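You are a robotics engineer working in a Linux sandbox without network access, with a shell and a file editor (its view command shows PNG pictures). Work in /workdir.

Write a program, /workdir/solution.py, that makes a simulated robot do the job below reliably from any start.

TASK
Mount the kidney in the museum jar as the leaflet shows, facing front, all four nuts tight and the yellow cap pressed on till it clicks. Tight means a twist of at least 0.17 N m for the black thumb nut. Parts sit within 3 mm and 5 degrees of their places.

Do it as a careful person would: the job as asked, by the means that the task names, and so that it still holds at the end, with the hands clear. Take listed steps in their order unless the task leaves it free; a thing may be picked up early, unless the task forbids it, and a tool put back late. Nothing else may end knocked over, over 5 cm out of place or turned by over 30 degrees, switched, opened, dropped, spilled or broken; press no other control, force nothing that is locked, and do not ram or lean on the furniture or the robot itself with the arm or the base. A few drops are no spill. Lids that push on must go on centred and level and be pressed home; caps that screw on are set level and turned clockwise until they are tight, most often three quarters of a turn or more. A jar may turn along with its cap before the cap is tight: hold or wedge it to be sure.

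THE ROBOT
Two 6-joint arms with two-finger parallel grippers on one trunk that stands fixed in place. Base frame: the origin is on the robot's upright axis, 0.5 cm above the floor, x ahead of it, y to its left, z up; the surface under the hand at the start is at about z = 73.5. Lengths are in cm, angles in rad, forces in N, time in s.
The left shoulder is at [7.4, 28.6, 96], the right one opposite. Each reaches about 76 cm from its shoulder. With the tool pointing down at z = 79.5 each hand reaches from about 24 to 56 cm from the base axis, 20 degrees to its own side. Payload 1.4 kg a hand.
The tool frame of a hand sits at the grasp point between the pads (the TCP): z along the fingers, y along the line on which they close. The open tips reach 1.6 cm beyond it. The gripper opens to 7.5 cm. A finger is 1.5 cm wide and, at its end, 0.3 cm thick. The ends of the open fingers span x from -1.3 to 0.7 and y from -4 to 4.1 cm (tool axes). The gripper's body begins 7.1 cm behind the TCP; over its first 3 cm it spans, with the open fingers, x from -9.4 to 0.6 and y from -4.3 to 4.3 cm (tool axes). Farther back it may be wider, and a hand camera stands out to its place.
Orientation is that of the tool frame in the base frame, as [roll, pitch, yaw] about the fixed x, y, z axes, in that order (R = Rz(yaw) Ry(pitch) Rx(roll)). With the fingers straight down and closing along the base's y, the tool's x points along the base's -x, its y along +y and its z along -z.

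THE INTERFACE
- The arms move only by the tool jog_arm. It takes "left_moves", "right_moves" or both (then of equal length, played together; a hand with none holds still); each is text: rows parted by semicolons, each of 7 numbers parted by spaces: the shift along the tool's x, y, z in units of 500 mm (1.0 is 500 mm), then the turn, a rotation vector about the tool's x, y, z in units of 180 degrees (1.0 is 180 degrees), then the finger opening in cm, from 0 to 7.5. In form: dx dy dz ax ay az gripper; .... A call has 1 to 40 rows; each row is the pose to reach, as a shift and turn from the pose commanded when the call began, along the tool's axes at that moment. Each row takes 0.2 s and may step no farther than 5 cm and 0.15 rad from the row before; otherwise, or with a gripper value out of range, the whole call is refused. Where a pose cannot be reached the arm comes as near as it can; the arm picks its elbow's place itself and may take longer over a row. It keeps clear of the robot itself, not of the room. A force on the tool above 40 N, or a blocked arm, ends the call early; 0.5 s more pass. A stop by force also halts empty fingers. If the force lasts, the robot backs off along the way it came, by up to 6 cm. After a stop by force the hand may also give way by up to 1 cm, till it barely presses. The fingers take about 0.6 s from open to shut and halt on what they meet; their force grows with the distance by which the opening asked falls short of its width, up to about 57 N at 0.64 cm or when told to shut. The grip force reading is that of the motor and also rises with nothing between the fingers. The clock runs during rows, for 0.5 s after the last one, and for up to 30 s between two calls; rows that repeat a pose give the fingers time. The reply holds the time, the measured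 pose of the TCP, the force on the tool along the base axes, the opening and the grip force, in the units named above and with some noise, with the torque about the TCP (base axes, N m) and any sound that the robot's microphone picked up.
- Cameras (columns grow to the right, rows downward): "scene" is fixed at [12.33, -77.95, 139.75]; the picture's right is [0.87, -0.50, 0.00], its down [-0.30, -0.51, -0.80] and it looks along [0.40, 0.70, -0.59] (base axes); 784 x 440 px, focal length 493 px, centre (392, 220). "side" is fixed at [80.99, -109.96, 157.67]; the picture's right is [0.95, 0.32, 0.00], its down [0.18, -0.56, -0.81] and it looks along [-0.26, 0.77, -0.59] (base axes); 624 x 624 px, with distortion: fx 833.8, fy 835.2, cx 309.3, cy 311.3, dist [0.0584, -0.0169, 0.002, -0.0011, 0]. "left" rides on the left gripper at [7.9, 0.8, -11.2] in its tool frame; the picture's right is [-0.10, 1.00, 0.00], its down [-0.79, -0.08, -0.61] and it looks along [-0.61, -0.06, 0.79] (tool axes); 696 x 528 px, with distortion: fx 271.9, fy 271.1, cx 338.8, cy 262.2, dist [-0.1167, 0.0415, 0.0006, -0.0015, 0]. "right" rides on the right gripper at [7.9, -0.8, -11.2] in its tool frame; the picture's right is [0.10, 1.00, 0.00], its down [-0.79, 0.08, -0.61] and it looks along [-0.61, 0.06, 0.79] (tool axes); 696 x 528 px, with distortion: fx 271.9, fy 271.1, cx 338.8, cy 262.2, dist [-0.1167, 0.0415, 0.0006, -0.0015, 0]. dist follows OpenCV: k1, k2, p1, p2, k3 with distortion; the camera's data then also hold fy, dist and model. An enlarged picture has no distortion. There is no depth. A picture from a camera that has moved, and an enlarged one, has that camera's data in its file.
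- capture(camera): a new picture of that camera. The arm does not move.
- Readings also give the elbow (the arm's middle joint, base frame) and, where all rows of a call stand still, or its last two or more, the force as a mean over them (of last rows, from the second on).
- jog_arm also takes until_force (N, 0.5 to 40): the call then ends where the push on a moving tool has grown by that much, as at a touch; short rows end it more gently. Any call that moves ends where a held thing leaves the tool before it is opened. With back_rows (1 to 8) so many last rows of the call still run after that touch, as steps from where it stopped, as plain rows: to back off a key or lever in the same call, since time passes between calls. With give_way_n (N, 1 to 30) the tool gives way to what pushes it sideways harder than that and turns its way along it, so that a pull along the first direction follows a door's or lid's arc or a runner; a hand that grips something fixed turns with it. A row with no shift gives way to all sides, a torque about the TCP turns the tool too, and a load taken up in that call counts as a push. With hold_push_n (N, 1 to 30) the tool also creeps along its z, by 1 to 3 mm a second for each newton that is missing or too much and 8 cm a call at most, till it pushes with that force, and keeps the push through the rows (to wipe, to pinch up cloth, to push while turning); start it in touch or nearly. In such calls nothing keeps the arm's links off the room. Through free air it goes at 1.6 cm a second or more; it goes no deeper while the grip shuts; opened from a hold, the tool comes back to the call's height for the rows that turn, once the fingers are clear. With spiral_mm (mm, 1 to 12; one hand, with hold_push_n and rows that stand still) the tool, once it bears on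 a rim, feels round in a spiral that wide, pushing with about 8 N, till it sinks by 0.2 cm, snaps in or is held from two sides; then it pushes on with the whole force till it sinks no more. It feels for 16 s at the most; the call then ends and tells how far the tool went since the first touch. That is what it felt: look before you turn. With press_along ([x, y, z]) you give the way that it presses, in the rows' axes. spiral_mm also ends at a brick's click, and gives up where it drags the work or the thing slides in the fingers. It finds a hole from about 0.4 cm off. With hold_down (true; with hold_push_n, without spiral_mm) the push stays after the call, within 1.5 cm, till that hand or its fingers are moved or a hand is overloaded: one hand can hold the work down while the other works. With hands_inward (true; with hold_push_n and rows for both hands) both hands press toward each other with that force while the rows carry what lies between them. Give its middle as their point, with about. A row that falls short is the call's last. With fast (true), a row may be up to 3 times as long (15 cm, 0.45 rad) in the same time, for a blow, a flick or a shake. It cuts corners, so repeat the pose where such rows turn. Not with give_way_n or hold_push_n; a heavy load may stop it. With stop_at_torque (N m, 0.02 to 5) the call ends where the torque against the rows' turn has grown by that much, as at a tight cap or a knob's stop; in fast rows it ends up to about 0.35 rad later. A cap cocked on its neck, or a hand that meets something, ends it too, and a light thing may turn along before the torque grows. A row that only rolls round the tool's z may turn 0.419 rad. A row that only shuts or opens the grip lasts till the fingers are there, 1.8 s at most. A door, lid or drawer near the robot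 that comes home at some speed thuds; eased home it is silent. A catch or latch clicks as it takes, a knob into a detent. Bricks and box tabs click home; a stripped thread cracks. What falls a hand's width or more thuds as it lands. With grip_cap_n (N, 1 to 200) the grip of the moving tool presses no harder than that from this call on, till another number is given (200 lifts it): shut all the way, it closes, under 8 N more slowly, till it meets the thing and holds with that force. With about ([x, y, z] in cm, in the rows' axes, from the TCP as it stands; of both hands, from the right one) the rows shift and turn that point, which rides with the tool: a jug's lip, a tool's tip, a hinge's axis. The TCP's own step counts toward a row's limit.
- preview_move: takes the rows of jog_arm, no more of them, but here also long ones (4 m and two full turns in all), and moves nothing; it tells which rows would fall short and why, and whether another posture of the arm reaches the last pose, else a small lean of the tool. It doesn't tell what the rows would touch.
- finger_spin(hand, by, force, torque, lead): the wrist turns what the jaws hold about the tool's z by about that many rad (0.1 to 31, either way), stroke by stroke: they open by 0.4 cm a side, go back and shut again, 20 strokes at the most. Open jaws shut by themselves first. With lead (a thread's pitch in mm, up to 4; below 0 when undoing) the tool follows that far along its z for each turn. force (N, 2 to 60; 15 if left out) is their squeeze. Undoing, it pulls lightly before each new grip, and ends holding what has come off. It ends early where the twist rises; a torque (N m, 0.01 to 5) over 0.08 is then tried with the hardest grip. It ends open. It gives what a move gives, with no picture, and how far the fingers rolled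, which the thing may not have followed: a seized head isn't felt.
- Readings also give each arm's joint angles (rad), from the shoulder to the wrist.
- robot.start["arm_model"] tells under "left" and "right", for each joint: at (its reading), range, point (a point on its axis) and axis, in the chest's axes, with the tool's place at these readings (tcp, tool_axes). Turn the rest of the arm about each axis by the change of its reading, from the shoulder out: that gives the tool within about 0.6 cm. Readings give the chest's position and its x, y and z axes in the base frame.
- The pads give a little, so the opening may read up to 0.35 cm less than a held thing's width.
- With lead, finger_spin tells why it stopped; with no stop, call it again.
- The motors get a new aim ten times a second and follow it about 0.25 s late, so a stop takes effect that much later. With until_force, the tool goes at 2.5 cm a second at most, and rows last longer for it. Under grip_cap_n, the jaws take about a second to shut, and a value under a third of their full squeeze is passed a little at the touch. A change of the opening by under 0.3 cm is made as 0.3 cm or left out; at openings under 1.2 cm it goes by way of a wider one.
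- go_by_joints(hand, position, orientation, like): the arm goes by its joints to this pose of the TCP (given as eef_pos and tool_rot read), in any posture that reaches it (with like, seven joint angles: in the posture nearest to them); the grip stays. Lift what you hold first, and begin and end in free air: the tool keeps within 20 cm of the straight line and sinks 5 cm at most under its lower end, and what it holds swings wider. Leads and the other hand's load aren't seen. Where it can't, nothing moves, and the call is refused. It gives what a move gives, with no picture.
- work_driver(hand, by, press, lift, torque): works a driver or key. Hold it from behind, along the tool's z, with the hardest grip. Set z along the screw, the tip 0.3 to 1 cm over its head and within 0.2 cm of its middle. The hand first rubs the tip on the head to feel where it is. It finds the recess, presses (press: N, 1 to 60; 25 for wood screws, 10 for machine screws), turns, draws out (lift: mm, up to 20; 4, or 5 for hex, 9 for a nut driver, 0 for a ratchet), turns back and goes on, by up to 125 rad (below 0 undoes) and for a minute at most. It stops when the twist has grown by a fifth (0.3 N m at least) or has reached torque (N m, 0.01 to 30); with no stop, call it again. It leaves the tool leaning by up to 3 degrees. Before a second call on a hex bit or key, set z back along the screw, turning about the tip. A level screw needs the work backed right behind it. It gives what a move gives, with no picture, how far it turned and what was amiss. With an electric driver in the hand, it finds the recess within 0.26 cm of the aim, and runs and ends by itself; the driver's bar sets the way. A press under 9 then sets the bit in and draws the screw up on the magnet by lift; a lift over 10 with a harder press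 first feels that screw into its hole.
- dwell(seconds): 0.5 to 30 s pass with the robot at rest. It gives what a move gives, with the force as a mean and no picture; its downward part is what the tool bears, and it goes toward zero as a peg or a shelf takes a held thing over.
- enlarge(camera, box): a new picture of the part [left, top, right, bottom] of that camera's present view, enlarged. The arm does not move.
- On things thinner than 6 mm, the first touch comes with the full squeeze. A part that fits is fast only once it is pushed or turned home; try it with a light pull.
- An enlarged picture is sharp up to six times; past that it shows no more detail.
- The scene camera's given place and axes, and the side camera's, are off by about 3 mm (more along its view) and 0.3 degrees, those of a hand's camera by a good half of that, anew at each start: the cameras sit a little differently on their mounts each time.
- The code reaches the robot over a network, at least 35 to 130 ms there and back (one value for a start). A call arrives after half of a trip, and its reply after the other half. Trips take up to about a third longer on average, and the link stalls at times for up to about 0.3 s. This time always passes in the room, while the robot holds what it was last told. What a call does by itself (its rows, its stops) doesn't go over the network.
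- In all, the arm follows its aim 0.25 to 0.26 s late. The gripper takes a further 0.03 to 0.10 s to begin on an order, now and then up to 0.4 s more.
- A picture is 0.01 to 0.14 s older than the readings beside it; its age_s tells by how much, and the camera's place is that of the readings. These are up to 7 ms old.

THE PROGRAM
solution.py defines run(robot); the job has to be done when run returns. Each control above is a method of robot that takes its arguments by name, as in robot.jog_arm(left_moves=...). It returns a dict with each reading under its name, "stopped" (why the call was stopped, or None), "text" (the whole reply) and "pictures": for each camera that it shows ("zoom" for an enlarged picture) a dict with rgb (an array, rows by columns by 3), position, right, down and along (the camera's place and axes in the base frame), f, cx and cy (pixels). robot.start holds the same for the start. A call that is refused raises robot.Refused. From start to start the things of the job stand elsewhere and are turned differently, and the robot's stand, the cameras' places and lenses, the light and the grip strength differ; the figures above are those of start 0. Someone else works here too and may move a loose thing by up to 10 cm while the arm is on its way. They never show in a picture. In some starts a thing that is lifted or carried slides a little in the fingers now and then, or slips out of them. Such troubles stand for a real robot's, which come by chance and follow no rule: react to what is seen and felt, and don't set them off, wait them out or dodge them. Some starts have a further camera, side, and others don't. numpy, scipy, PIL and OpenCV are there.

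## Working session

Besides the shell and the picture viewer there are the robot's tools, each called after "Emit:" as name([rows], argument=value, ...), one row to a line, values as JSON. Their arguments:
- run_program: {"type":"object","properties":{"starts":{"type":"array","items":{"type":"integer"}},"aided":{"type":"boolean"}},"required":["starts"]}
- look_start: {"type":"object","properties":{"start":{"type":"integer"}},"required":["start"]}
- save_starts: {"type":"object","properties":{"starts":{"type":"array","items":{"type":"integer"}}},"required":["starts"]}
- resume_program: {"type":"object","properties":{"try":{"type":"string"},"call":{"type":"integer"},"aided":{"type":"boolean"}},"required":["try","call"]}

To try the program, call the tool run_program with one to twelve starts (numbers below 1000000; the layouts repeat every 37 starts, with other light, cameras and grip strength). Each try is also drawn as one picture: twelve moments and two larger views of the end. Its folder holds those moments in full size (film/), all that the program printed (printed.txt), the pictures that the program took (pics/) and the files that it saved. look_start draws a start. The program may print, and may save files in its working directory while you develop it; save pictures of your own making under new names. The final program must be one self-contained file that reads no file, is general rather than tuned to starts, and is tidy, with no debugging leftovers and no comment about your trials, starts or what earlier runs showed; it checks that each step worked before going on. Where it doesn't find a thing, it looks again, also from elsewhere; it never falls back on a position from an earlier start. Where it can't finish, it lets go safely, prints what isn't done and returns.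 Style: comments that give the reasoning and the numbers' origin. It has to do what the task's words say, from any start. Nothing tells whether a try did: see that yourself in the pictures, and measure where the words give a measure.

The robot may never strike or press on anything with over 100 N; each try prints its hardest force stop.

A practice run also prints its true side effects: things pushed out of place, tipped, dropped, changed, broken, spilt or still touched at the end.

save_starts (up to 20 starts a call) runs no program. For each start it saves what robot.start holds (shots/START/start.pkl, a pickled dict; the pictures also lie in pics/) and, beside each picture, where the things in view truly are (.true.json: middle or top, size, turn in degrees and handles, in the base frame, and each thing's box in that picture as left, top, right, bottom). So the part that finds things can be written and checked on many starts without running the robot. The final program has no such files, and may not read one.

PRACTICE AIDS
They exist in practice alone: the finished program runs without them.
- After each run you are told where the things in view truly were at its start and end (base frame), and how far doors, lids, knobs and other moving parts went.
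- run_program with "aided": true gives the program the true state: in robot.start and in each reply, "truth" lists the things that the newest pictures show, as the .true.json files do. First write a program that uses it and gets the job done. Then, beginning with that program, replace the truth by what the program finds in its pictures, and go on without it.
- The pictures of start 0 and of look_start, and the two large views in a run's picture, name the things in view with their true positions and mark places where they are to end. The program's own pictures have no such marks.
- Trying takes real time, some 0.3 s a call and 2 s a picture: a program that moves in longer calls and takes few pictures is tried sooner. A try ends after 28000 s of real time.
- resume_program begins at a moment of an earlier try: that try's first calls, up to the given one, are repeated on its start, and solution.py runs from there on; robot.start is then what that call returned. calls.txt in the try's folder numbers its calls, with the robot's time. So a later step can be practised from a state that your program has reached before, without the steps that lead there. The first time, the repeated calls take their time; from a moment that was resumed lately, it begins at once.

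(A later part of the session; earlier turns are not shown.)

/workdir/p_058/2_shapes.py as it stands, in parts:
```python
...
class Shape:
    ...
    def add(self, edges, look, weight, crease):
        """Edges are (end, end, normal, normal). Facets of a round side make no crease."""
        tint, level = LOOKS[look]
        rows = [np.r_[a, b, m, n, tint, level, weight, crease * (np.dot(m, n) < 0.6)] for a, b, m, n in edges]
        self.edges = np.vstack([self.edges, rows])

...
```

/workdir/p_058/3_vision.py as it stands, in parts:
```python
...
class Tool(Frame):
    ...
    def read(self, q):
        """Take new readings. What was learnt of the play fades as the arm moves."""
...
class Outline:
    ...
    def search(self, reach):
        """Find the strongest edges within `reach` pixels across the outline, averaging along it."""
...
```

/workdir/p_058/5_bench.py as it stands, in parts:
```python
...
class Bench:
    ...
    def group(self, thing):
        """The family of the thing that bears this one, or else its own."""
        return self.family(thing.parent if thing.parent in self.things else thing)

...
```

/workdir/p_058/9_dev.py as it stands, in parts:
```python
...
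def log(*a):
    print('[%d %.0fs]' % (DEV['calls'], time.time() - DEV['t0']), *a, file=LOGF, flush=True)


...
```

Emit:
run_program(starts=[95,96,97,98,99,100,101,102,103,104,105,106])

```text
start 95: the program ran to its end; ended at 1783 s after 1140 calls; force stops 0; side effects: none; picture: runs/058_start95/film.png
truly, at the start (base frame, cm): blue backing plate middle [60.5, 16.8, 80.3], turned -110.0 degrees; kidney mount middle [53.9, 19.2, 80.3], turned -110.0 degrees; red fibre gasket middle [39.5, 17.6, 75.5], turned -67.0 degrees; clear jar lid middle [59.6, -32.0, 75.3], turned 46.0 degrees; black thumb nut middle [52.2, -18.5, 74.6], turned -1.0 degrees; black thumb nut middle [37.7, -28.7, 74.6], turned 17.0 degrees; black thumb nut middle [42.0, -13.8, 74.6], turned 31.0 degrees; black thumb nut middle [35.4, -19.9, 74.6], turned 14.0 degrees; yellow filler cap middle [46.0, -37.9, 74.7], turned -43.0 degrees; museum jar middle [54.1, -3.3, 82.3], turned -86.0 degrees; gasket rest middle [39.5, 17.6, 74.6], turned -67.0 degrees
truly, at the end (base frame, cm): blue backing plate middle [56.0, -3.2, 81.7], turned -86.0 degrees; kidney mount middle [53.5, -3.4, 81.7], turned -86.0 degrees; red fibre gasket middle [54.1, -3.3, 88.1], turned -86.0 degrees; clear jar lid middle [54.2, -3.4, 89.7], turned 94.0 degrees; black thumb nut middle [49.7, 3.2, 89.8], turned -119.0 degrees; black thumb nut middle [50.7, -10.4, 89.8], turned -1.0 degrees; black thumb nut middle [58.5, -9.8, 89.8], turned -13.0 degrees; black thumb nut middle [57.5, 3.8, 89.8], turned 34.0 degrees; yellow filler cap middle [54.2, -3.4, 90.6], turned -34.0 degrees; gasket rest middle [39.5, 17.6, 74.6], turned -67.0 degrees
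The kidney is mounted and the jar is closed.

start 96: the program ran to its end; ended at 266 s after 312 calls; force stops 0; side effects: none; picture: runs/058_start96/film.png
truly, at the start (base frame, cm): blue backing plate middle [67.1, 21.2, 81.2], turned -76.0 degrees; kidney mount middle [60.2, 19.6, 81.1], turned -76.0 degrees; red fibre gasket middle [41.3, 18.9, 76.4], turned -88.0 degrees; clear jar lid middle [61.8, -30.6, 76.2], turned -17.0 degrees; black thumb nut middle [41.1, -12.1, 75.5], turned 68.0 degrees; black thumb nut middle [37.7, -21.2, 75.5], turned 13.0 degrees; black thumb nut middle [49.5, -19.5, 75.5], turned -10.0 degrees; black thumb nut middle [43.3, -20.6, 75.5], turned 11.0 degrees; yellow filler cap middle [42.6, -28.5, 75.6], turned -29.0 degrees; gasket rest middle [41.3, 18.9, 75.5], turned -88.0 degrees; molar tooth middle [59.3, -63.5, 78.1], turned -92.0 degrees
truly, at the end (base frame, cm): blue backing plate middle [57.8, -4.0, 82.6], turned -92.0 degrees; kidney mount middle [73.0, 13.4, 77.8], turned -146.0 degrees; red fibre gasket middle [41.3, 18.9, 76.4], turned -88.0 degrees; clear jar lid middle [61.8, -30.6, 76.2], turned -17.0 degrees; black thumb nut middle [41.1, -12.1, 75.5], turned 68.0 degrees; black thumb nut middle [37.7, -21.2, 75.5], turned 13.0 degrees; black thumb nut middle [49.5, -19.5, 75.5], turned -10.0 degrees; black thumb nut middle [43.3, -20.6, 75.5], turned 11.0 degrees; yellow filler cap middle [42.6, -28.5, 75.6], turned -29.0 degrees; gasket rest middle [41.3, 18.9, 75.5], turned -88.0 degrees
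Mishap: the left arm stopped in row 6 (left hand): the held thing left the tool; the commanded pose is now the measured one
Mishap: the kidney mount has fallen, and can't be taken up lying flat
Mishap: the kidney mount has fallen, and can't be taken up lying flat
Mishap: the kidney mount has fallen, and can't be taken up lying flat
Mishap: the kidney mount has fallen, and can't be taken up lying flat
Not done: the kidney mount in the front groove; putting the holder back; bringing gasket and lid within reach; the gasket on the jar; the lid on the gasket; nut 1 on and tight; nut 2 on and tight; nut 3 on and tight; nut 4 on and tight; the cap pressed on; clearing the hands

start 97: the program ran to its end; ended at 478 s after 467 calls; force stops 0; side effects: none; picture: runs/058_start97/film.png
truly, at the start (base frame, cm): blue backing plate middle [70.4, 12.3, 81.2], turned -79.0 degrees; kidney mount middle [63.4, 10.9, 81.2], turned -79.0 degrees; red fibre gasket middle [41.8, 16.8, 76.4], turned -87.0 degrees; clear jar lid middle [70.5, -9.5, 76.2], turned 175.0 degrees; black thumb nut middle [33.1, -24.6, 75.5], turned -29.0 degrees; black thumb nut middle [39.9, -36.8, 75.5], turned -15.0 degrees; black thumb nut middle [39.4, -18.7, 75.5], turned 3.0 degrees; black thumb nut middle [54.0, -25.0, 75.5], turned -49.0 degrees; yellow filler cap middle [34.5, -45.8, 75.6], turned -17.0 degrees; museum jar middle [53.3, -11.0, 83.2], turned -96.0 degrees; gasket rest middle [41.8, 16.8, 75.5], turned -87.0 degrees
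truly, at the end (base frame, cm): blue backing plate middle [55.3, -11.3, 82.6], turned -96.0 degrees; kidney mount middle [52.7, -10.8, 82.6], turned -96.0 degrees; red fibre gasket middle [53.3, -11.0, 89.0], turned -96.0 degrees; clear jar lid middle [70.5, -9.5, 76.2], turned 175.0 degrees; black thumb nut middle [33.1, -24.6, 75.5], turned -29.0 degrees; black thumb nut middle [39.9, -36.8, 75.5], turned -15.0 degrees; black thumb nut middle [39.4, -18.7, 75.5], turned 3.0 degrees; black thumb nut middle [54.0, -25.0, 75.5], turned -49.0 degrees; yellow filler cap middle [34.5, -45.8, 75.6], turned -17.0 degrees; gasket rest middle [41.8, 16.8, 75.5], turned -87.0 degrees
Mishap: neither hand can bring the lid to the jar
Mishap: neither hand can bring the lid to the jar
Mishap: neither hand can bring the lid to the jar
Mishap: neither hand can bring the lid to the jar
Mishap: neither hand can bring the lid to the jar
Not done: the lid on the gasket; nut 1 on and tight; nut 2 on and tight; nut 3 on and tight; nut 4 on and tight; the cap pressed on; clearing the hands

start 98: the program ran to its end; ended at 1880 s after 1258 calls; force stops 0; side effects: none; picture: runs/058_start98/film.png
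truly, at the start (base frame, cm): blue backing plate middle [70.4, 12.4, 79.6], turned -106.0 degrees; kidney mount middle [63.6, 14.3, 79.6], turned -106.0 degrees; red fibre gasket middle [47.0, 20.7, 74.8], turned -101.0 degrees; clear jar lid middle [65.1, -31.9, 74.7], turned 27.0 degrees; black thumb nut middle [39.7, -17.4, 73.9], turned 1.0 degrees; black thumb nut middle [45.1, -26.7, 73.9], turned 2.0 degrees; black thumb nut middle [45.0, -10.2, 73.9], turned -38.0 degrees; black thumb nut middle [38.4, -22.5, 73.9], turned -4.0 degrees; yellow filler cap middle [44.0, -20.4, 74.0], turned 91.0 degrees; museum jar middle [57.7, -6.9, 81.6], turned -92.0 degrees; gasket rest middle [47.0, 20.7, 73.9], turned -101.0 degrees
truly, at the end (base frame, cm): blue backing plate middle [59.0, -6.9, 81.0], turned -81.0 degrees; kidney mount middle [56.5, -7.2, 81.0], turned -81.0 degrees; red fibre gasket middle [57.1, -7.1, 87.4], turned -81.0 degrees; clear jar lid middle [57.2, -7.2, 89.0], turned 99.0 degrees; black thumb nut middle [52.1, -1.0, 89.1], turned -44.0 degrees; black thumb nut middle [54.2, -14.4, 89.1], turned -71.0 degrees; black thumb nut middle [59.8, 0.2, 89.1], turned -119.0 degrees; black thumb nut middle [61.9, -13.2, 89.1], turned -93.0 degrees; yellow filler cap middle [57.2, -7.2, 90.0], turned 106.0 degrees; gasket rest middle [47.0, 20.7, 73.9], turned -101.0 degrees
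The kidney is mounted and the jar is closed.

start 99: the program ran to its end; ended at 1632 s after 1124 calls; force stops 0; side effects: none; picture: runs/058_start99/film.png
truly, at the start (base frame, cm): blue backing plate middle [59.1, 38.9, 81.3], turned -69.0 degrees; kidney mount middle [52.6, 36.3, 81.3], turned -69.0 degrees; red fibre gasket middle [33.2, 39.1, 76.5], turned -59.0 degrees; clear jar lid middle [61.5, -12.1, 76.3], turned 169.0 degrees; black thumb nut middle [33.9, -0.4, 75.6], turned 14.0 degrees; black thumb nut middle [39.1, -9.2, 75.6], turned 35.0 degrees; black thumb nut middle [31.7, 5.6, 75.6], turned 134.0 degrees; black thumb nut middle [49.2, -15.6, 75.6], turned -147.0 degrees; yellow filler cap middle [49.6, -24.9, 75.7], turned -57.0 degrees; gasket rest middle [33.2, 39.1, 75.6], turned -59.0 degrees; museum jar middle [49.0, 13.1, 83.3], turned -81.0 degrees; plate holder middle [55.8, 37.6, 76.6], turned -69.0 degrees; molar tooth middle [63.9, -44.6, 78.2], turned -81.0 degrees; incisor tooth middle [64.8, -50.3, 78.5], turned -81.0 degrees; premolar tooth middle [65.7, -56.0, 78.4], turned -81.0 degrees
truly, at the end (base frame, cm): blue backing plate middle [50.8, 13.4, 82.7], turned -81.0 degrees; kidney mount middle [48.3, 13.0, 82.7], turned -81.0 degrees; red fibre gasket middle [48.9, 13.2, 89.1], turned -81.0 degrees; clear jar lid middle [48.9, 13.1, 90.7], turned -81.0 degrees; black thumb nut middle [51.7, 20.4, 90.8], turned 72.0 degrees; black thumb nut middle [46.1, 5.8, 90.8], turned -39.0 degrees; black thumb nut middle [53.8, 7.0, 90.8], turned 161.0 degrees; black thumb nut middle [44.0, 19.2, 90.8], turned 142.0 degrees; yellow filler cap middle [48.9, 13.1, 91.6], turned -30.0 degrees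; gasket rest middle [33.2, 39.1, 75.6], turned -59.0 degrees; plate holder middle [55.6, 37.1, 76.6], turned -62.0 degrees; museum jar middle [48.9, 13.1, 83.3], turned -81.0 degrees; molar tooth middle [63.9, -44.6, 78.2], turned -81.0 degrees; incisor tooth middle [64.8, -50.3, 78.5], turned -81.0 degrees
The kidney is mounted and the jar is closed.

start 100: the program ran to its end; ended at 514 s after 536 calls; force stops 0; side effects: none; picture: runs/058_start100/film.png
truly, at the start (base frame, cm): blue backing plate middle [53.4, 44.8, 79.7], turned -88.0 degrees; kidney mount middle [46.3, 44.5, 79.7], turned -88.0 degrees; red fibre gasket middle [33.3, 42.4, 74.9], turned -81.0 degrees; clear jar lid middle [60.9, 0.9, 74.7], turned 15.0 degrees; black thumb nut middle [41.9, 13.3, 74.0], turned -1.0 degrees; black thumb nut middle [39.1, -8.9, 74.0], turned 22.0 degrees; black thumb nut middle [37.8, 1.5, 74.0], turned 25.0 degrees; black thumb nut middle [47.3, -0.7, 74.0], turned -140.0 degrees; yellow filler cap middle [44.3, -11.3, 74.1], turned -164.0 degrees; gasket rest middle [33.3, 42.4, 74.0], turned -81.0 degrees; museum jar middle [51.0, 18.9, 81.7], turned -82.0 degrees; plate holder middle [49.8, 44.7, 75.0], turned -88.0 degrees; molar tooth middle [64.7, -39.0, 76.6], turned -82.0 degrees; incisor tooth middle [65.5, -44.8, 76.9], turned -82.0 degrees; premolar tooth middle [66.3, -50.5, 76.8], turned -82.0 degrees
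truly, at the end (base frame, cm): blue backing plate middle [53.4, 44.8, 79.7], turned -88.0 degrees; kidney mount middle [46.3, 44.5, 79.7], turned -88.0 degrees; red fibre gasket middle [33.3, 42.4, 74.9], turned -81.0 degrees; clear jar lid middle [60.9, 0.9, 74.7], turned 15.0 degrees; black thumb nut middle [41.9, 13.3, 74.0], turned -1.0 degrees; black thumb nut middle [39.1, -8.9, 74.0], turned 22.0 degrees; black thumb nut middle [37.8, 1.5, 74.0], turned 25.0 degrees; black thumb nut middle [47.3, -0.7, 74.0], turned -140.0 degrees; yellow filler cap middle [44.3, -11.3, 74.1], turned -164.0 degrees; gasket rest middle [33.3, 42.4, 74.0], turned -81.0 degrees; plate holder middle [49.8, 44.7, 75.0], turned -88.0 degrees; museum jar middle [51.0, 18.9, 81.7], turned -82.0 degrees; molar tooth middle [64.7, -39.0, 76.6], turned -82.0 degrees
Mishap: I can't find the nut
Mishap: I can't find the nut
Mishap: I can't find the nut
Mishap: I can't find the nut
Mishap: I can't find the nut
Not done: finding the parts; the blue plate in the rear groove; the kidney mount in the front groove; putting the holder back; bringing gasket and lid within reach; the gasket on the jar; the lid on the gasket; nut 1 on and tight; nut 2 on and tight; nut 3 on and tight; nut 4 on and tight; the cap pressed on; clearing the hands

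start 101: the program ran to its end; ended at 2057 s after 1436 calls; force stops 0; side effects: none; picture: runs/058_start101/film.png
truly, at the start (base frame, cm): blue backing plate middle [71.5, 32.0, 80.0], turned -78.0 degrees; kidney mount middle [64.6, 30.5, 80.0], turned -78.0 degrees; red fibre gasket middle [50.5, 27.3, 75.2], turned -75.0 degrees; clear jar lid middle [62.6, -20.6, 75.0], turned 165.0 degrees; black thumb nut middle [41.3, -9.3, 74.3], turned 22.0 degrees; black thumb nut middle [45.9, -12.9, 74.3], turned 15.0 degrees; black thumb nut middle [41.8, 2.9, 74.3], turned -7.0 degrees; black thumb nut middle [52.1, -8.1, 74.3], turned 2.0 degrees; yellow filler cap middle [38.6, -22.4, 74.4], turned 154.0 degrees; molar tooth middle [61.6, -53.8, 76.9], turned -94.0 degrees; gasket rest middle [50.5, 27.3, 74.3], turned -75.0 degrees; incisor tooth middle [61.3, -59.6, 77.2], turned -94.0 degrees; premolar tooth middle [60.9, -65.4, 77.1], turned -94.0 degrees
truly, at the end (base frame, cm): blue backing plate middle [60.4, 5.8, 81.4], turned -79.0 degrees; kidney mount middle [57.9, 5.2, 81.4], turned -79.0 degrees; red fibre gasket middle [58.5, 5.3, 87.8], turned -79.0 degrees; clear jar lid middle [58.6, 5.3, 89.4], turned 101.0 degrees; black thumb nut middle [56.0, -2.1, 89.5], turned 4.0 degrees; black thumb nut middle [61.0, 12.8, 89.5], turned 18.0 degrees; black thumb nut middle [63.6, -0.5, 89.5], turned -1.0 degrees; black thumb nut middle [53.3, 11.3, 89.5], turned -92.0 degrees; yellow filler cap middle [58.6, 5.3, 90.3], turned -128.0 degrees; gasket rest middle [50.5, 27.3, 74.3], turned -75.0 degrees; molar tooth middle [61.6, -53.8, 76.9], turned -94.0 degrees
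The kidney is mounted and the jar is closed.

start 102: the program ran to its end; ended at 1832 s after 1199 calls; force stops 0; side effects: none; picture: runs/058_start102/film.png
truly, at the start (base frame, cm): blue backing plate middle [72.7, 16.9, 80.7], turned -111.0 degrees; kidney mount middle [66.1, 19.4, 80.7], turned -111.0 degrees; red fibre gasket middle [52.0, 20.8, 75.9], turned -127.0 degrees; clear jar lid middle [56.4, -26.3, 75.7], turned 66.0 degrees; black thumb nut middle [38.4, -12.0, 75.0], turned 18.0 degrees; black thumb nut middle [31.8, -13.3, 75.0], turned -23.0 degrees; black thumb nut middle [34.0, -7.0, 75.0], turned -9.0 degrees; black thumb nut middle [38.7, -18.0, 75.0], turned 2.0 degrees; yellow filler cap middle [38.7, -29.7, 75.1], turned -11.0 degrees; museum jar middle [52.5, -1.5, 82.6], turned -98.0 degrees; gasket rest middle [52.0, 20.8, 75.0], turned -127.0 degrees
truly, at the end (base frame, cm): blue backing plate middle [53.6, -1.5, 82.1], turned -91.0 degrees; kidney mount middle [51.1, -1.5, 82.1], turned -91.0 degrees; red fibre gasket middle [51.6, -1.5, 88.5], turned -91.0 degrees; clear jar lid middle [51.8, -1.6, 90.1], turned 89.0 degrees; black thumb nut middle [48.0, 5.4, 90.2], turned 8.0 degrees; black thumb nut middle [47.7, -8.2, 90.2], turned -94.0 degrees; black thumb nut middle [55.5, -8.4, 90.2], turned -107.0 degrees; black thumb nut middle [55.8, 5.2, 90.2], turned 8.0 degrees; yellow filler cap middle [51.8, -1.6, 91.0], turned -7.0 degrees; molar tooth middle [49.8, -61.0, 77.6], turned -98.0 degrees; incisor tooth middle [49.0, -66.8, 77.9], turned -98.0 degrees; canine tooth middle [56.3, -62.0, 78.1], turned -98.0 degrees; gasket rest middle [52.0, 20.8, 75.0], turned -127.0 degrees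; premolar tooth middle [48.1, -72.5, 77.7], turned -98.0 degrees
Mishap: the left arm stopped in row 2 (left hand): the held thing left the tool; the commanded pose is now the measured one
The kidney is mounted and the jar is closed.

start 103: the program ran to its end; ended at 1894 s after 1265 calls; force stops 0; side effects: none; picture: runs/058_start103/film.png
truly, at the start (base frame, cm): blue backing plate middle [60.2, 13.8, 80.9], turned -126.0 degrees; kidney mount middle [54.5, 18.0, 80.9], turned -126.0 degrees; red fibre gasket middle [37.8, 24.0, 76.1], turned -90.0 degrees; clear jar lid middle [52.1, -28.3, 75.9], turned 98.0 degrees; black thumb nut middle [36.7, -12.6, 75.2], turned -19.0 degrees; black thumb nut middle [36.6, -19.7, 75.2], turned -20.0 degrees; black thumb nut middle [30.5, -7.3, 75.2], turned -27.0 degrees; black thumb nut middle [31.4, -19.3, 75.2], turned -66.0 degrees; yellow filler cap middle [31.1, -25.6, 75.3], turned -42.0 degrees; gasket rest middle [37.8, 24.0, 75.2], turned -90.0 degrees; museum jar middle [50.0, -3.9, 82.9], turned -95.0 degrees; plate holder middle [57.3, 15.9, 76.2], turned -126.0 degrees
truly, at the end (base frame, cm): blue backing plate middle [51.9, -4.0, 82.3], turned -95.0 degrees; kidney mount middle [49.4, -3.9, 82.3], turned -95.0 degrees; red fibre gasket middle [50.0, -3.9, 88.7], turned -95.0 degrees; clear jar lid middle [50.1, -4.0, 90.3], turned 85.0 degrees; black thumb nut middle [46.7, 3.3, 90.4], turned -18.0 degrees; black thumb nut middle [45.5, -10.3, 90.4], turned 9.0 degrees; black thumb nut middle [54.5, 2.5, 90.4], turned -15.0 degrees; black thumb nut middle [53.3, -11.0, 90.4], turned -148.0 degrees; yellow filler cap middle [50.1, -4.0, 91.2], turned -100.0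 degrees; gasket rest middle [37.8, 24.0, 75.2], turned -90.0 degrees; molar tooth middle [50.2, -63.5, 77.8], turned -95.0 degrees; incisor tooth middle [49.6, -69.2, 78.1], turned -95.0 degrees; canine tooth middle [56.7, -64.1, 78.4], turned -95.0 degrees
Mishap: I don't see the nut where it should be
The kidney is mounted and the jar is closed.

start 104: the program ran to its end; ended at 1763 s after 1157 calls; force stops 0; side effects: none; picture: runs/058_start104/film.png
truly, at the start (base frame, cm): blue backing plate middle [65.8, 11.9, 80.6], turned -104.0 degrees; kidney mount middle [59.0, 13.6, 80.6], turned -104.0 degrees; red fibre gasket middle [42.6, 16.4, 75.8], turned -108.0 degrees; clear jar lid middle [57.3, -30.6, 75.6], turned -33.0 degrees; black thumb nut middle [37.1, -18.3, 74.9], turned 17.0 degrees; black thumb nut middle [31.7, -27.8, 74.9], turned -35.0 degrees; black thumb nut middle [42.0, -21.2, 74.9], turned -7.0 degrees; black thumb nut middle [37.1, -31.4, 74.9], turned 107.0 degrees; yellow filler cap middle [29.7, -33.5, 75.0], turned 103.0 degrees; molar tooth middle [50.3, -66.3, 77.5], turned -97.0 degrees; gasket rest middle [42.6, 16.4, 74.9], turned -108.0 degrees; incisor tooth middle [49.6, -72.1, 77.8], turned -97.0 degrees; canine tooth middle [56.9, -67.1, 78.0], turned -97.0 degrees; premolar tooth middle [48.9, -77.8, 77.6], turned -97.0 degrees
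truly, at the end (base frame, cm): blue backing plate middle [53.0, -6.7, 82.0], turned -89.0 degrees; kidney mount middle [50.5, -6.9, 82.0], turned -89.0 degrees; red fibre gasket middle [51.2, -6.9, 88.4], turned -89.0 degrees; clear jar lid middle [51.2, -6.9, 90.0], turned -89.0 degrees; black thumb nut middle [54.9, 0.1, 90.1], turned 2.0 degrees; black thumb nut middle [55.2, -13.5, 90.1], turned -130.0 degrees; black thumb nut middle [47.1, -0.1, 90.1], turned -113.0 degrees; black thumb nut middle [47.4, -13.7, 90.1], turned 107.0 degrees; yellow filler cap middle [51.2, -6.9, 90.9], turned 43.0 degrees; molar tooth middle [50.3, -66.3, 77.5], turned -97.0 degrees; gasket rest middle [42.6, 16.4, 74.9], turned -108.0 degrees
Mishap: the left arm stopped in row 2 (left hand): the held thing left the tool; the commanded pose is now the measured one
The kidney is mounted and the jar is closed.

start 105: the program ran to its end; ended at 1912 s after 1275 calls; force stops 0; side effects: none; picture: runs/058_start105/film.png
truly, at the start (base frame, cm): blue backing plate middle [67.3, 15.9, 81.3], turned -91.0 degrees; kidney mount middle [60.3, 16.0, 81.3], turned -91.0 degrees; red fibre gasket middle [48.1, 22.0, 76.5], turned -114.0 degrees; clear jar lid middle [56.1, -36.0, 76.3], turned -16.0 degrees; black thumb nut middle [43.8, -15.2, 75.6], turned -34.0 degrees; black thumb nut middle [50.6, -21.8, 75.6], turned -52.0 degrees; black thumb nut middle [56.2, -23.5, 75.6], turned 17.0 degrees; black thumb nut middle [39.1, -19.7, 75.6], turned -43.0 degrees; yellow filler cap middle [44.5, -47.0, 75.7], turned -95.0 degrees; museum jar middle [55.7, -8.2, 83.3], turned -102.0 degrees; gasket rest middle [48.1, 22.0, 75.6], turned -114.0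 degrees
truly, at the end (base frame, cm): blue backing plate middle [56.4, -8.2, 82.7], turned -83.0 degrees; kidney mount middle [53.9, -8.5, 82.7], turned -83.0 degrees; red fibre gasket middle [54.5, -8.4, 89.1], turned -83.0 degrees; clear jar lid middle [54.4, -8.5, 90.7], turned 97.0 degrees; black thumb nut middle [51.4, -15.6, 90.8], turned -113.0 degrees; black thumb nut middle [49.8, -2.1, 90.8], turned -146.0 degrees; black thumb nut middle [59.2, -14.7, 90.8], turned -127.0 degrees; black thumb nut middle [57.5, -1.2, 90.8], turned -68.0 degrees; yellow filler cap middle [54.4, -8.5, 91.6], turned -83.0 degrees; gasket rest middle [48.1, 22.0, 75.6], turned -114.0 degrees; molar tooth middle [48.6, -67.3, 78.2], turned -102.0 degrees; incisor tooth middle [47.3, -73.0, 78.5], turned -102.0 degrees
The kidney is mounted and the jar is closed.

start 106: the program ran to its end; ended at 1666 s after 1071 calls; force stops 0; side effects: none; picture: runs/058_start106/film.png
truly, at the start (base frame, cm): blue backing plate middle [59.5, 24.6, 79.9], turned -124.0 degrees; kidney mount middle [53.6, 28.6, 79.9], turned -124.0 degrees; red fibre gasket middle [36.1, 23.7, 75.1], turned -71.0 degrees; clear jar lid middle [60.3, -27.8, 74.9], turned -72.0 degrees; black thumb nut middle [40.3, -8.4, 74.2], turned -9.0 degrees; black thumb nut middle [34.8, -21.9, 74.2], turned 36.0 degrees; black thumb nut middle [35.0, -12.2, 74.2], turned -152.0 degrees; black thumb nut middle [42.2, -16.3, 74.2], turned -25.0 degrees; yellow filler cap middle [47.6, -24.1, 74.3], turned 167.0 degrees; gasket rest middle [36.1, 23.7, 74.2], turned -71.0 degrees; museum jar middle [50.7, 2.9, 81.9], turned -85.0 degrees; plate holder middle [56.5, 26.6, 75.2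], turned -124.0 degrees
truly, at the end (base frame, cm): blue backing plate middle [52.6, 3.1, 81.3], turned -85.0 degrees; kidney mount middle [50.1, 2.8, 81.3], turned -85.0 degrees; red fibre gasket middle [50.7, 3.0, 87.7], turned -85.0 degrees; clear jar lid middle [50.8, 2.9, 89.3], turned -85.0 degrees; black thumb nut middle [46.3, 9.4, 89.4], turned -39.0 degrees; black thumb nut middle [47.4, -4.2, 89.4], turned 0.0 degrees; black thumb nut middle [54.1, 10.0, 89.4], turned -126.0 degrees; black thumb nut middle [55.1, -3.6, 89.4], turned -30.0 degrees; yellow filler cap middle [50.8, 2.9, 90.2], turned -170.0 degrees; gasket rest middle [36.1, 23.7, 74.2], turned -71.0 degrees; plate holder middle [56.4, 27.2, 75.2], turned -128.0 degrees; molar tooth middle [61.2, -55.7, 76.8], turned -85.0 degrees
The kidney is mounted and the jar is closed.
```

```bash
cd /workdir && ./L 058.96 'STEP 3' guess 220 | head -24; echo; ./L 058.102 . guess 200 | grep -B8 -A6 "held thing left" | grep -v twist | head -40; echo;  ./L 058.104 . guess 200 | grep -B6 -A4 "held thing left" | head -24
```

```text
[126 259s] ===== STEP 3 the kidney mount in the front groove clock 138.0 MB 220
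[126 259s] grip left 2.751525953634022 (-4.29 0.00 10.91 | 180.0 78.0 180.0)
[131 265s] o021 0.6s l:0.84/0.75 holder (63.85 20.16 -0.00 | 0.0 -0.0 -60.2) d0.04; kidney (-0.00 -2.40 0.78 | 1.7 -0.0 0.1) d0.00
[135 269s] o022 1.0s l:0.85/0.56 holder (63.83 20.15 -0.00 | 0.0 -0.0 -60.3) d0.02; kidney (-0.00 -2.40 0.78 | 1.7 -0.0 0.1) d0.00
[140 273s] shut 0.43
[144 280s] < jog_arm stopped in row 6 (left hand): the held thing left the tool; the commanded pose is now the measured one ['stopped in row 6 (left hand): the held thing left the tool; the commanded pose is now the meas
[144 280s] TROUBLE the left arm stopped in row 6 (left hand): the held thing left the tool; the commanded pose is now the measured one
[153 289s] o023 0.6s l:0.94 r:0.96 s:0.98 gasket (41.73 19.09 1.40 | 0.0 0.0 -87.9) d0.01
[157 293s] o024 0.6s l:0.92 r:0.83 s:0.78 holder (63.78 20.19 -0.00 | 0.0 -0.0 -59.9) d0.06
[161 299s] o025 0.5s l:0.78 r:0.81 s:0.77 jar (56.33 -3.88 -0.00 | -0.0 0.0 -92.2) d0.04
[165 304s] o026 1.2s l:0.88 r:0.88 s:0.94 lid (62.25 -30.49 -0.00 | 0.0 -0.0 -16.7) d0.04
[169 308s] o027 0.8s l:0.97 r:0.98 s:0.98 cap (43.12 -28.37 0.00 | 0.0 0.0 180.0) d0.02
[173 311s] o028 0.6s l:0.87 r:0.87 s:0.92 nut (43.79 -20.47 -0.00 | -0.0 0.0 180.0) d0.01
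[177 315s] o029 0.7s l:0.88 r:0.90 s:0.92 nut (49.96 -19.35 0.00 | -0.0 0.0 180.0) d0.00
[181 319s] o030 0.8s l:0.87 r:0.84 s:0.90 nut (38.24 -21.09 -0.00 | -0.0 0.0 -180.0) d0.01
[185 322s] o031 0.4s l:0.91 r:0.89 s:0.94 nut (41.61 -12.01 0.00 | -0.0 0.0 -180.0) d0.01
[185 322s] TROUBLE the kidney mount has fallen, and can't be taken up lying flat
[192 328s] o032 0.6s l:0.95 r:0.96 s:0.98 gasket (41.83 19.02 1.40 | 0.0 0.0 -87.9) d0.02
[196 332s] o033 0.5s l:0.91 r:0.83 s:0.78 holder (63.87 20.10 -0.00 | 0.0 -0.0 -59.9) d0.02
[200 336s] o034 0.5s l:0.79 r:0.83 s:0.77 jar (56.38 -3.93 -0.00 | 0.0 0.0 -92.2) d0.01
[204 340s] o035 0.8s l:0.87 r:0.88 s:0.94 lid (62.26 -30.51 -0.00 | 0.0 -0.0 -16.7) d0.01
[208 343s] o036 0.4s l:0.97 r:0.98 s:0.98 cap (43.12 -28.39 0.00 | 0.0 0.0 180.0) d0.01
[212 347s] o037 0.3s l:0.88 r:0.86 s:0.92 nut (43.78 -20.48 -0.00 | -0.0 0.0 180.0) d0.01
[216 350s] o038 0.2s l:0.88 r:0.88 s:0.92 nut (49.95 -19.36 0.00 | -0.0 0.0 180.0) d0.01

[42 119s] o008 1.3s l:0.86 r:0.84 s:0.96 nut (32.14 -13.40 -0.00 | 0.0 0.0 180.0) d0.76
[46 134s] o009 1.3s l:0.88 r:0.88 s:0.97 nut (34.23 -7.10 0.00 | 0.0 0.0 -180.0) d0.50
[46 134s] ===== STEP 2 the blue plate in the rear groove clock 40.4 MB 221
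[46 150s] plan holder -15.7548805465687 1.45439331192386 (array([ 0., -2., 48.]), 'left', '(-5.49 -4.11 3.22 | -180.0 49.0 -115.0)')
[51 158s] o010 0.4s l:0.83/0.83/0.77 holder (69.62 17.99 -0.00 | 0.0 0.0 -111.0) d0.10; blue p (-0.01 3.62 0.78 | 0.1 0.0 -0.1) d0.00; kidney (-0.00 -2.42 0.78 | 1.5 -0.0 0.0) d0.01
[54 161s] o011 0.5s l:0.83/-/0.75 holder (69.62 17.99 -0.00 | 0.0 0.0 -110.9) d0.00; blue p (-0.01 3.61 0.78 | 0.1 0.0 -0.1) d0.00; kidney (-0.01 -2.42 0.78 | 1.5 -0.0 0.0) d0.00
[58 165s] o012 0.9s l:0.74/-/0.80 holder (69.57 18.00 -0.00 | 0.0 0.0 -111.0) d0.05; blue p (-0.01 3.61 0.78 | 0.1 0.0 -0.1) d0.00; kidney (-0.01 -2.42 0.78 | 1.5 -0.0 0.0) d0.00
[63 169s] o013 0.3s l:0.67/-/0.78 holder (69.48 18.00 -0.00 | 0.0 -0.0 -111.1) d0.08; blue p (-0.00 3.61 0.78 | 0.1 0.0 -0.2) d0.00; kidney (-0.00 -2.42 0.78 | 1.5 0.0 -0.0) d0.00
[66 172s] < jog_arm stopped in row 2 (left hand): the held thing left the tool; the commanded pose is now the measured one ['stopped in row 2 (left hand): the held thing left the tool; the commanded p
[66 172s] TROUBLE the left arm stopped in row 2 (left hand): the held thing left the tool; the commanded pose is now the measured one
[79 185s] o014 0.5s l:0.97 r:0.97 s:0.96 gasket (52.16 20.69 1.40 | 0.0 0.0 -126.9) d0.02
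[83 192s] o015 3.5s l:0.89/0.91/0.79 r:0.77/0.91/0.67 s:0.87/0.96/0.80 holder (69.16 17.93 -0.00 | 0.0 -0.0 -111.9) d0.33; blue p (-0.00 3.61 0.78 | 0.1 0.0 -0.1) d0.00; kidney (-0.00 -2.41 0.78 | 1.5
[87 197s] o016 1.7s l:0.81 r:0.81 s:0.74 jar (52.66 -1.67 0.00 | 0.0 0.0 -98.2) d0.02
[91 201s] o017 1.5s l:0.84 r:0.94 s:0.85 lid (56.45 -26.45 0.00 | 0.0 0.0 -114.6) d0.04
[95 204s] o018 0.2s l:0.97 r:0.97 s:0.98 cap (38.75 -29.77 -0.00 | 0.0 -0.0 -180.0) d0.01
[99 207s] o019 0.3s l:0.85 r:0.87 s:0.96 nut (38.74 -18.03 -0.00 | 0.0 0.0 180.0) d0.01

[148 292s] lower 9.20 [-0.04 -0.07 9.06 -0. 0.04 -0.01]
[149 293s] lower 8.00 [ 0.04 -0.05 8.12 0.14 -0.2 0.02]
[150 295s] lower 6.80 [-0. 0.1 6.9 0.13 -0. -0.04]
[151 296s] lower 5.60 [ 0.05 0.01 5.7 0.02 -0.2 0.07]
[152 297s] lower 4.40 [ 0.02 -0.03 4.35 -0.11 0.15 -0.12]
[153 297s] lower 3.20 [ 0.08 0.05 3.31 -0.05 -0.08 0.01]
[154 299s] < jog_arm stopped in row 2 (left hand): the held thing left the tool; the commanded pose is now the measured one ['stopped in row 2 (left hand): the held thing left the tool; the commanded 
[154 299s] TROUBLE the left arm stopped in row 2 (left hand): the held thing left the tool; the commanded pose is now the measured one
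[160 314s] o026 9.4s l:0.79/0.80 r:0.76/0.17 s:0.87/0.93 jar (51.04 -6.64 -0.00 | 0.0 -0.0 -88.7) d0.00; blue p (0.02 1.88 2.21 | -0.2 -0.4 0.3) d0.07
[170 326s] o027 0.5s l:0.95 r:0.98 s:0.97 gasket (42.48 16.58 1.40 | -0.0 0.0 -107.8) d0.03
[174 336s] o028 6.1s l:0.86/0.70 r:0.86/0.55 s:0.84/0.74 holder (60.01 12.00 -0.00 | 0.0 -0.0 -77.8) d0.03; kidney (-0.00 -2.43 0.78 | 1.5 -0.0 0.0) d0.00
[178 350s] o029 9.9s l:0.76/0.76 r:0.78/0.49 s:0.87/0.95 jar (51.10 -6.64 0.00 | 0.0 -0.0 -88.8) d0.02; blue p (-0.02 1.88 2.21 | -0.0 -0.0 0.1) d0.03
```

View /workdir/runs/058_start96/film.png

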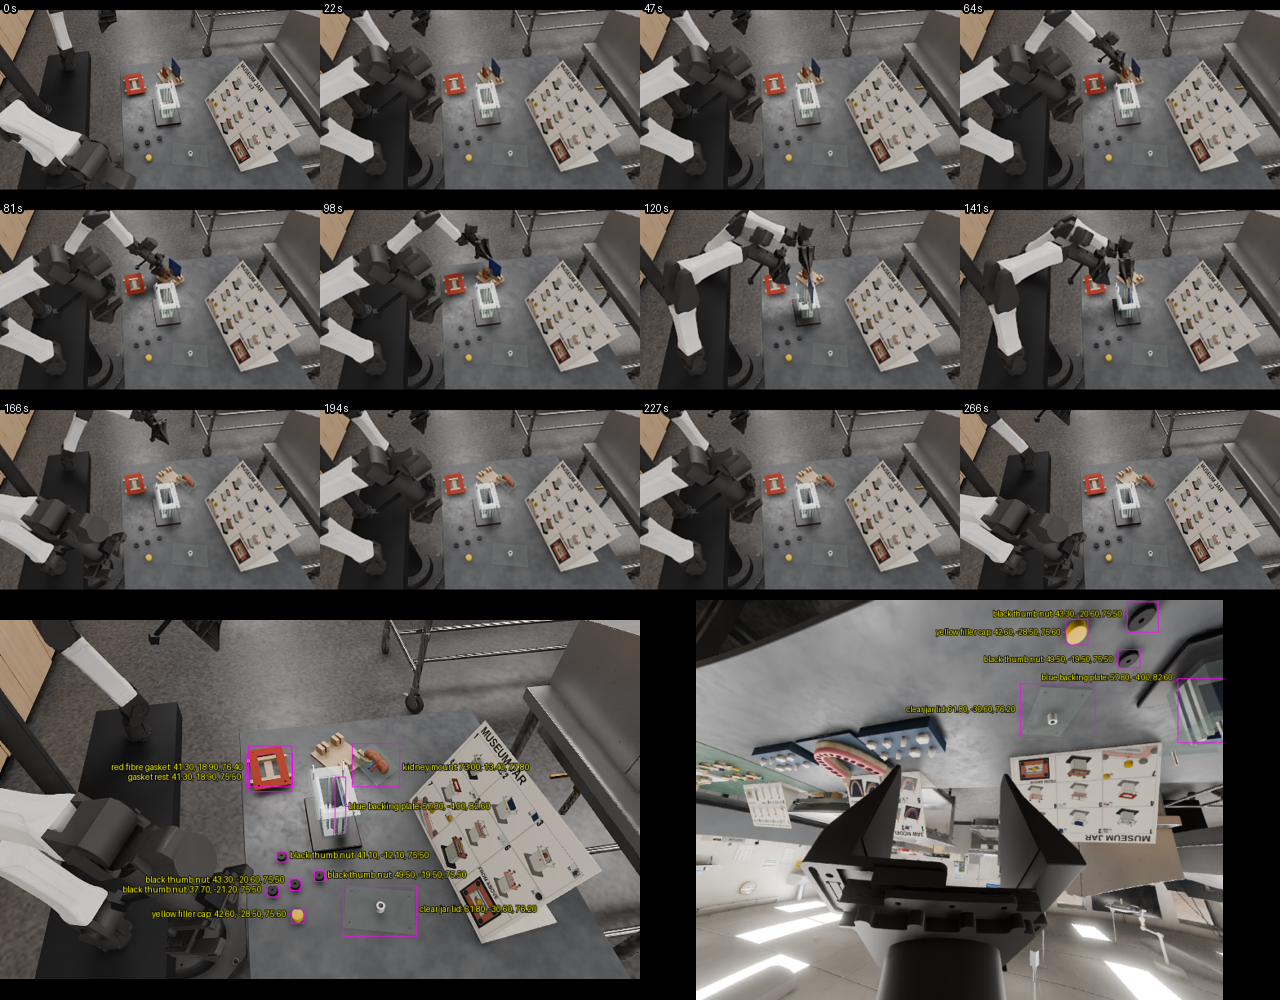

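```bash
cd /workdir && python - <<'E'
import glob,re,collections
n=collections.Counter(); starts=collections.defaultdict(set)
for f in sorted(glob.glob('runs/*/log.txt')):
    if int(f[5:8])<30: continue
    L=open(f).read().split('\n'); step=None; held=False; sh=None; grip=''
    for i,l in enumerate(L):
        m=re.search(r'STEP (\d+)',l)
        if m: step=int(m.group(1)); held=False
        if '] grip ' in l: grip=l.split('(')[-1]
        if '] shut ' in l: held=True; sh=int(l[1:].split()[0]); n[step]+=1; starts[step].add(f.split('start')[1][:-8])
        if 'stroke' in l: held=False
        if held and 'TROUBLE' in l and 'left the tool' in l:
            print(f[5:-8],'step',step,'calls after shut',int(l[1:].split()[0])-sh,re.search(r'row \d+',l).group(0),grip,'| prev:',L[i-2][:50]); held=False
print(n,{k:len(v) for k,v in starts.items()})
E
```

```text
030_start14 step 2 calls after shut 808 row 2 -2.50 0.00 10.86 | 180.0 81.0 180.0) | prev: [933 937s] lower 10.40 [ 0.01 -0.02 10.51 -0.04  0
030_start14 step 3 calls after shut 1 row 6 -4.45 0.00 11.06 | 180.0 69.0 180.0) | prev: [995 990s] shut 0.43
043_start73 step 6 calls after shut 4 row 6 0.47 4.05 1.29 | 180.0 25.0 -0.0) | prev: [298 336s] shut 2.44
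045_start60 step 6 calls after shut 1 row 6 0.58 -4.05 1.22 | 180.0 32.5 -0.0) | prev: [220 531s] shut 2.43
046_start49 step 2 calls after shut 27 row 2 -5.30 0.00 10.86 | 180.0 81.0 180.0) | prev: [143 239s] lower 6.80 [-0.08 -0.    6.78 -0.02  0.
047_start86 step 7 calls after shut 4 row 10 -0.08 -0.38 2.82 | -180.0 20.0 -102.0) | prev: [342 468s] shut 1.9
047_start89 step 3 calls after shut 4 row 5 -4.28 0.00 10.96 | 180.0 75.0 180.0) | prev: [178 269s] shut 0.43
047_start93 step 12 calls after shut 2 row 13 0.06 -0.57 1.82 | 180.0 32.0 -84.0) | prev: [1002 2194s] shut 2.62
049_start13 step 2 calls after shut 40 row 2 0.61 0.00 11.21 | 180.0 60.0 180.0) | prev: [103 221s] lower 5.60 [0.   0.02 5.61 0.02 0.05 0.
058_start104 step 2 calls after shut 34 row 2 3.32 0.00 10.96 | 180.0 75.0 180.0) | prev: [153 297s] lower 3.20 [ 0.08  0.05  3.31 -0.05 -0.
058_start96 step 3 calls after shut 4 row 6 -4.29 0.00 10.91 | 180.0 78.0 180.0) | prev: [140 273s] shut 0.43
Counter({2: 100, 3: 72, 6: 71, 7: 66, 8: 36, 9: 36, 10: 36, 12: 35, 11: 33, 1: 20, None: 10, 0: 2}) {2: 80, 3: 66, 6: 64, 7: 62, 8: 35, 9: 35, 10: 35, 11: 33, 12: 33, 1: 9, None: 1, 0: 1}
```

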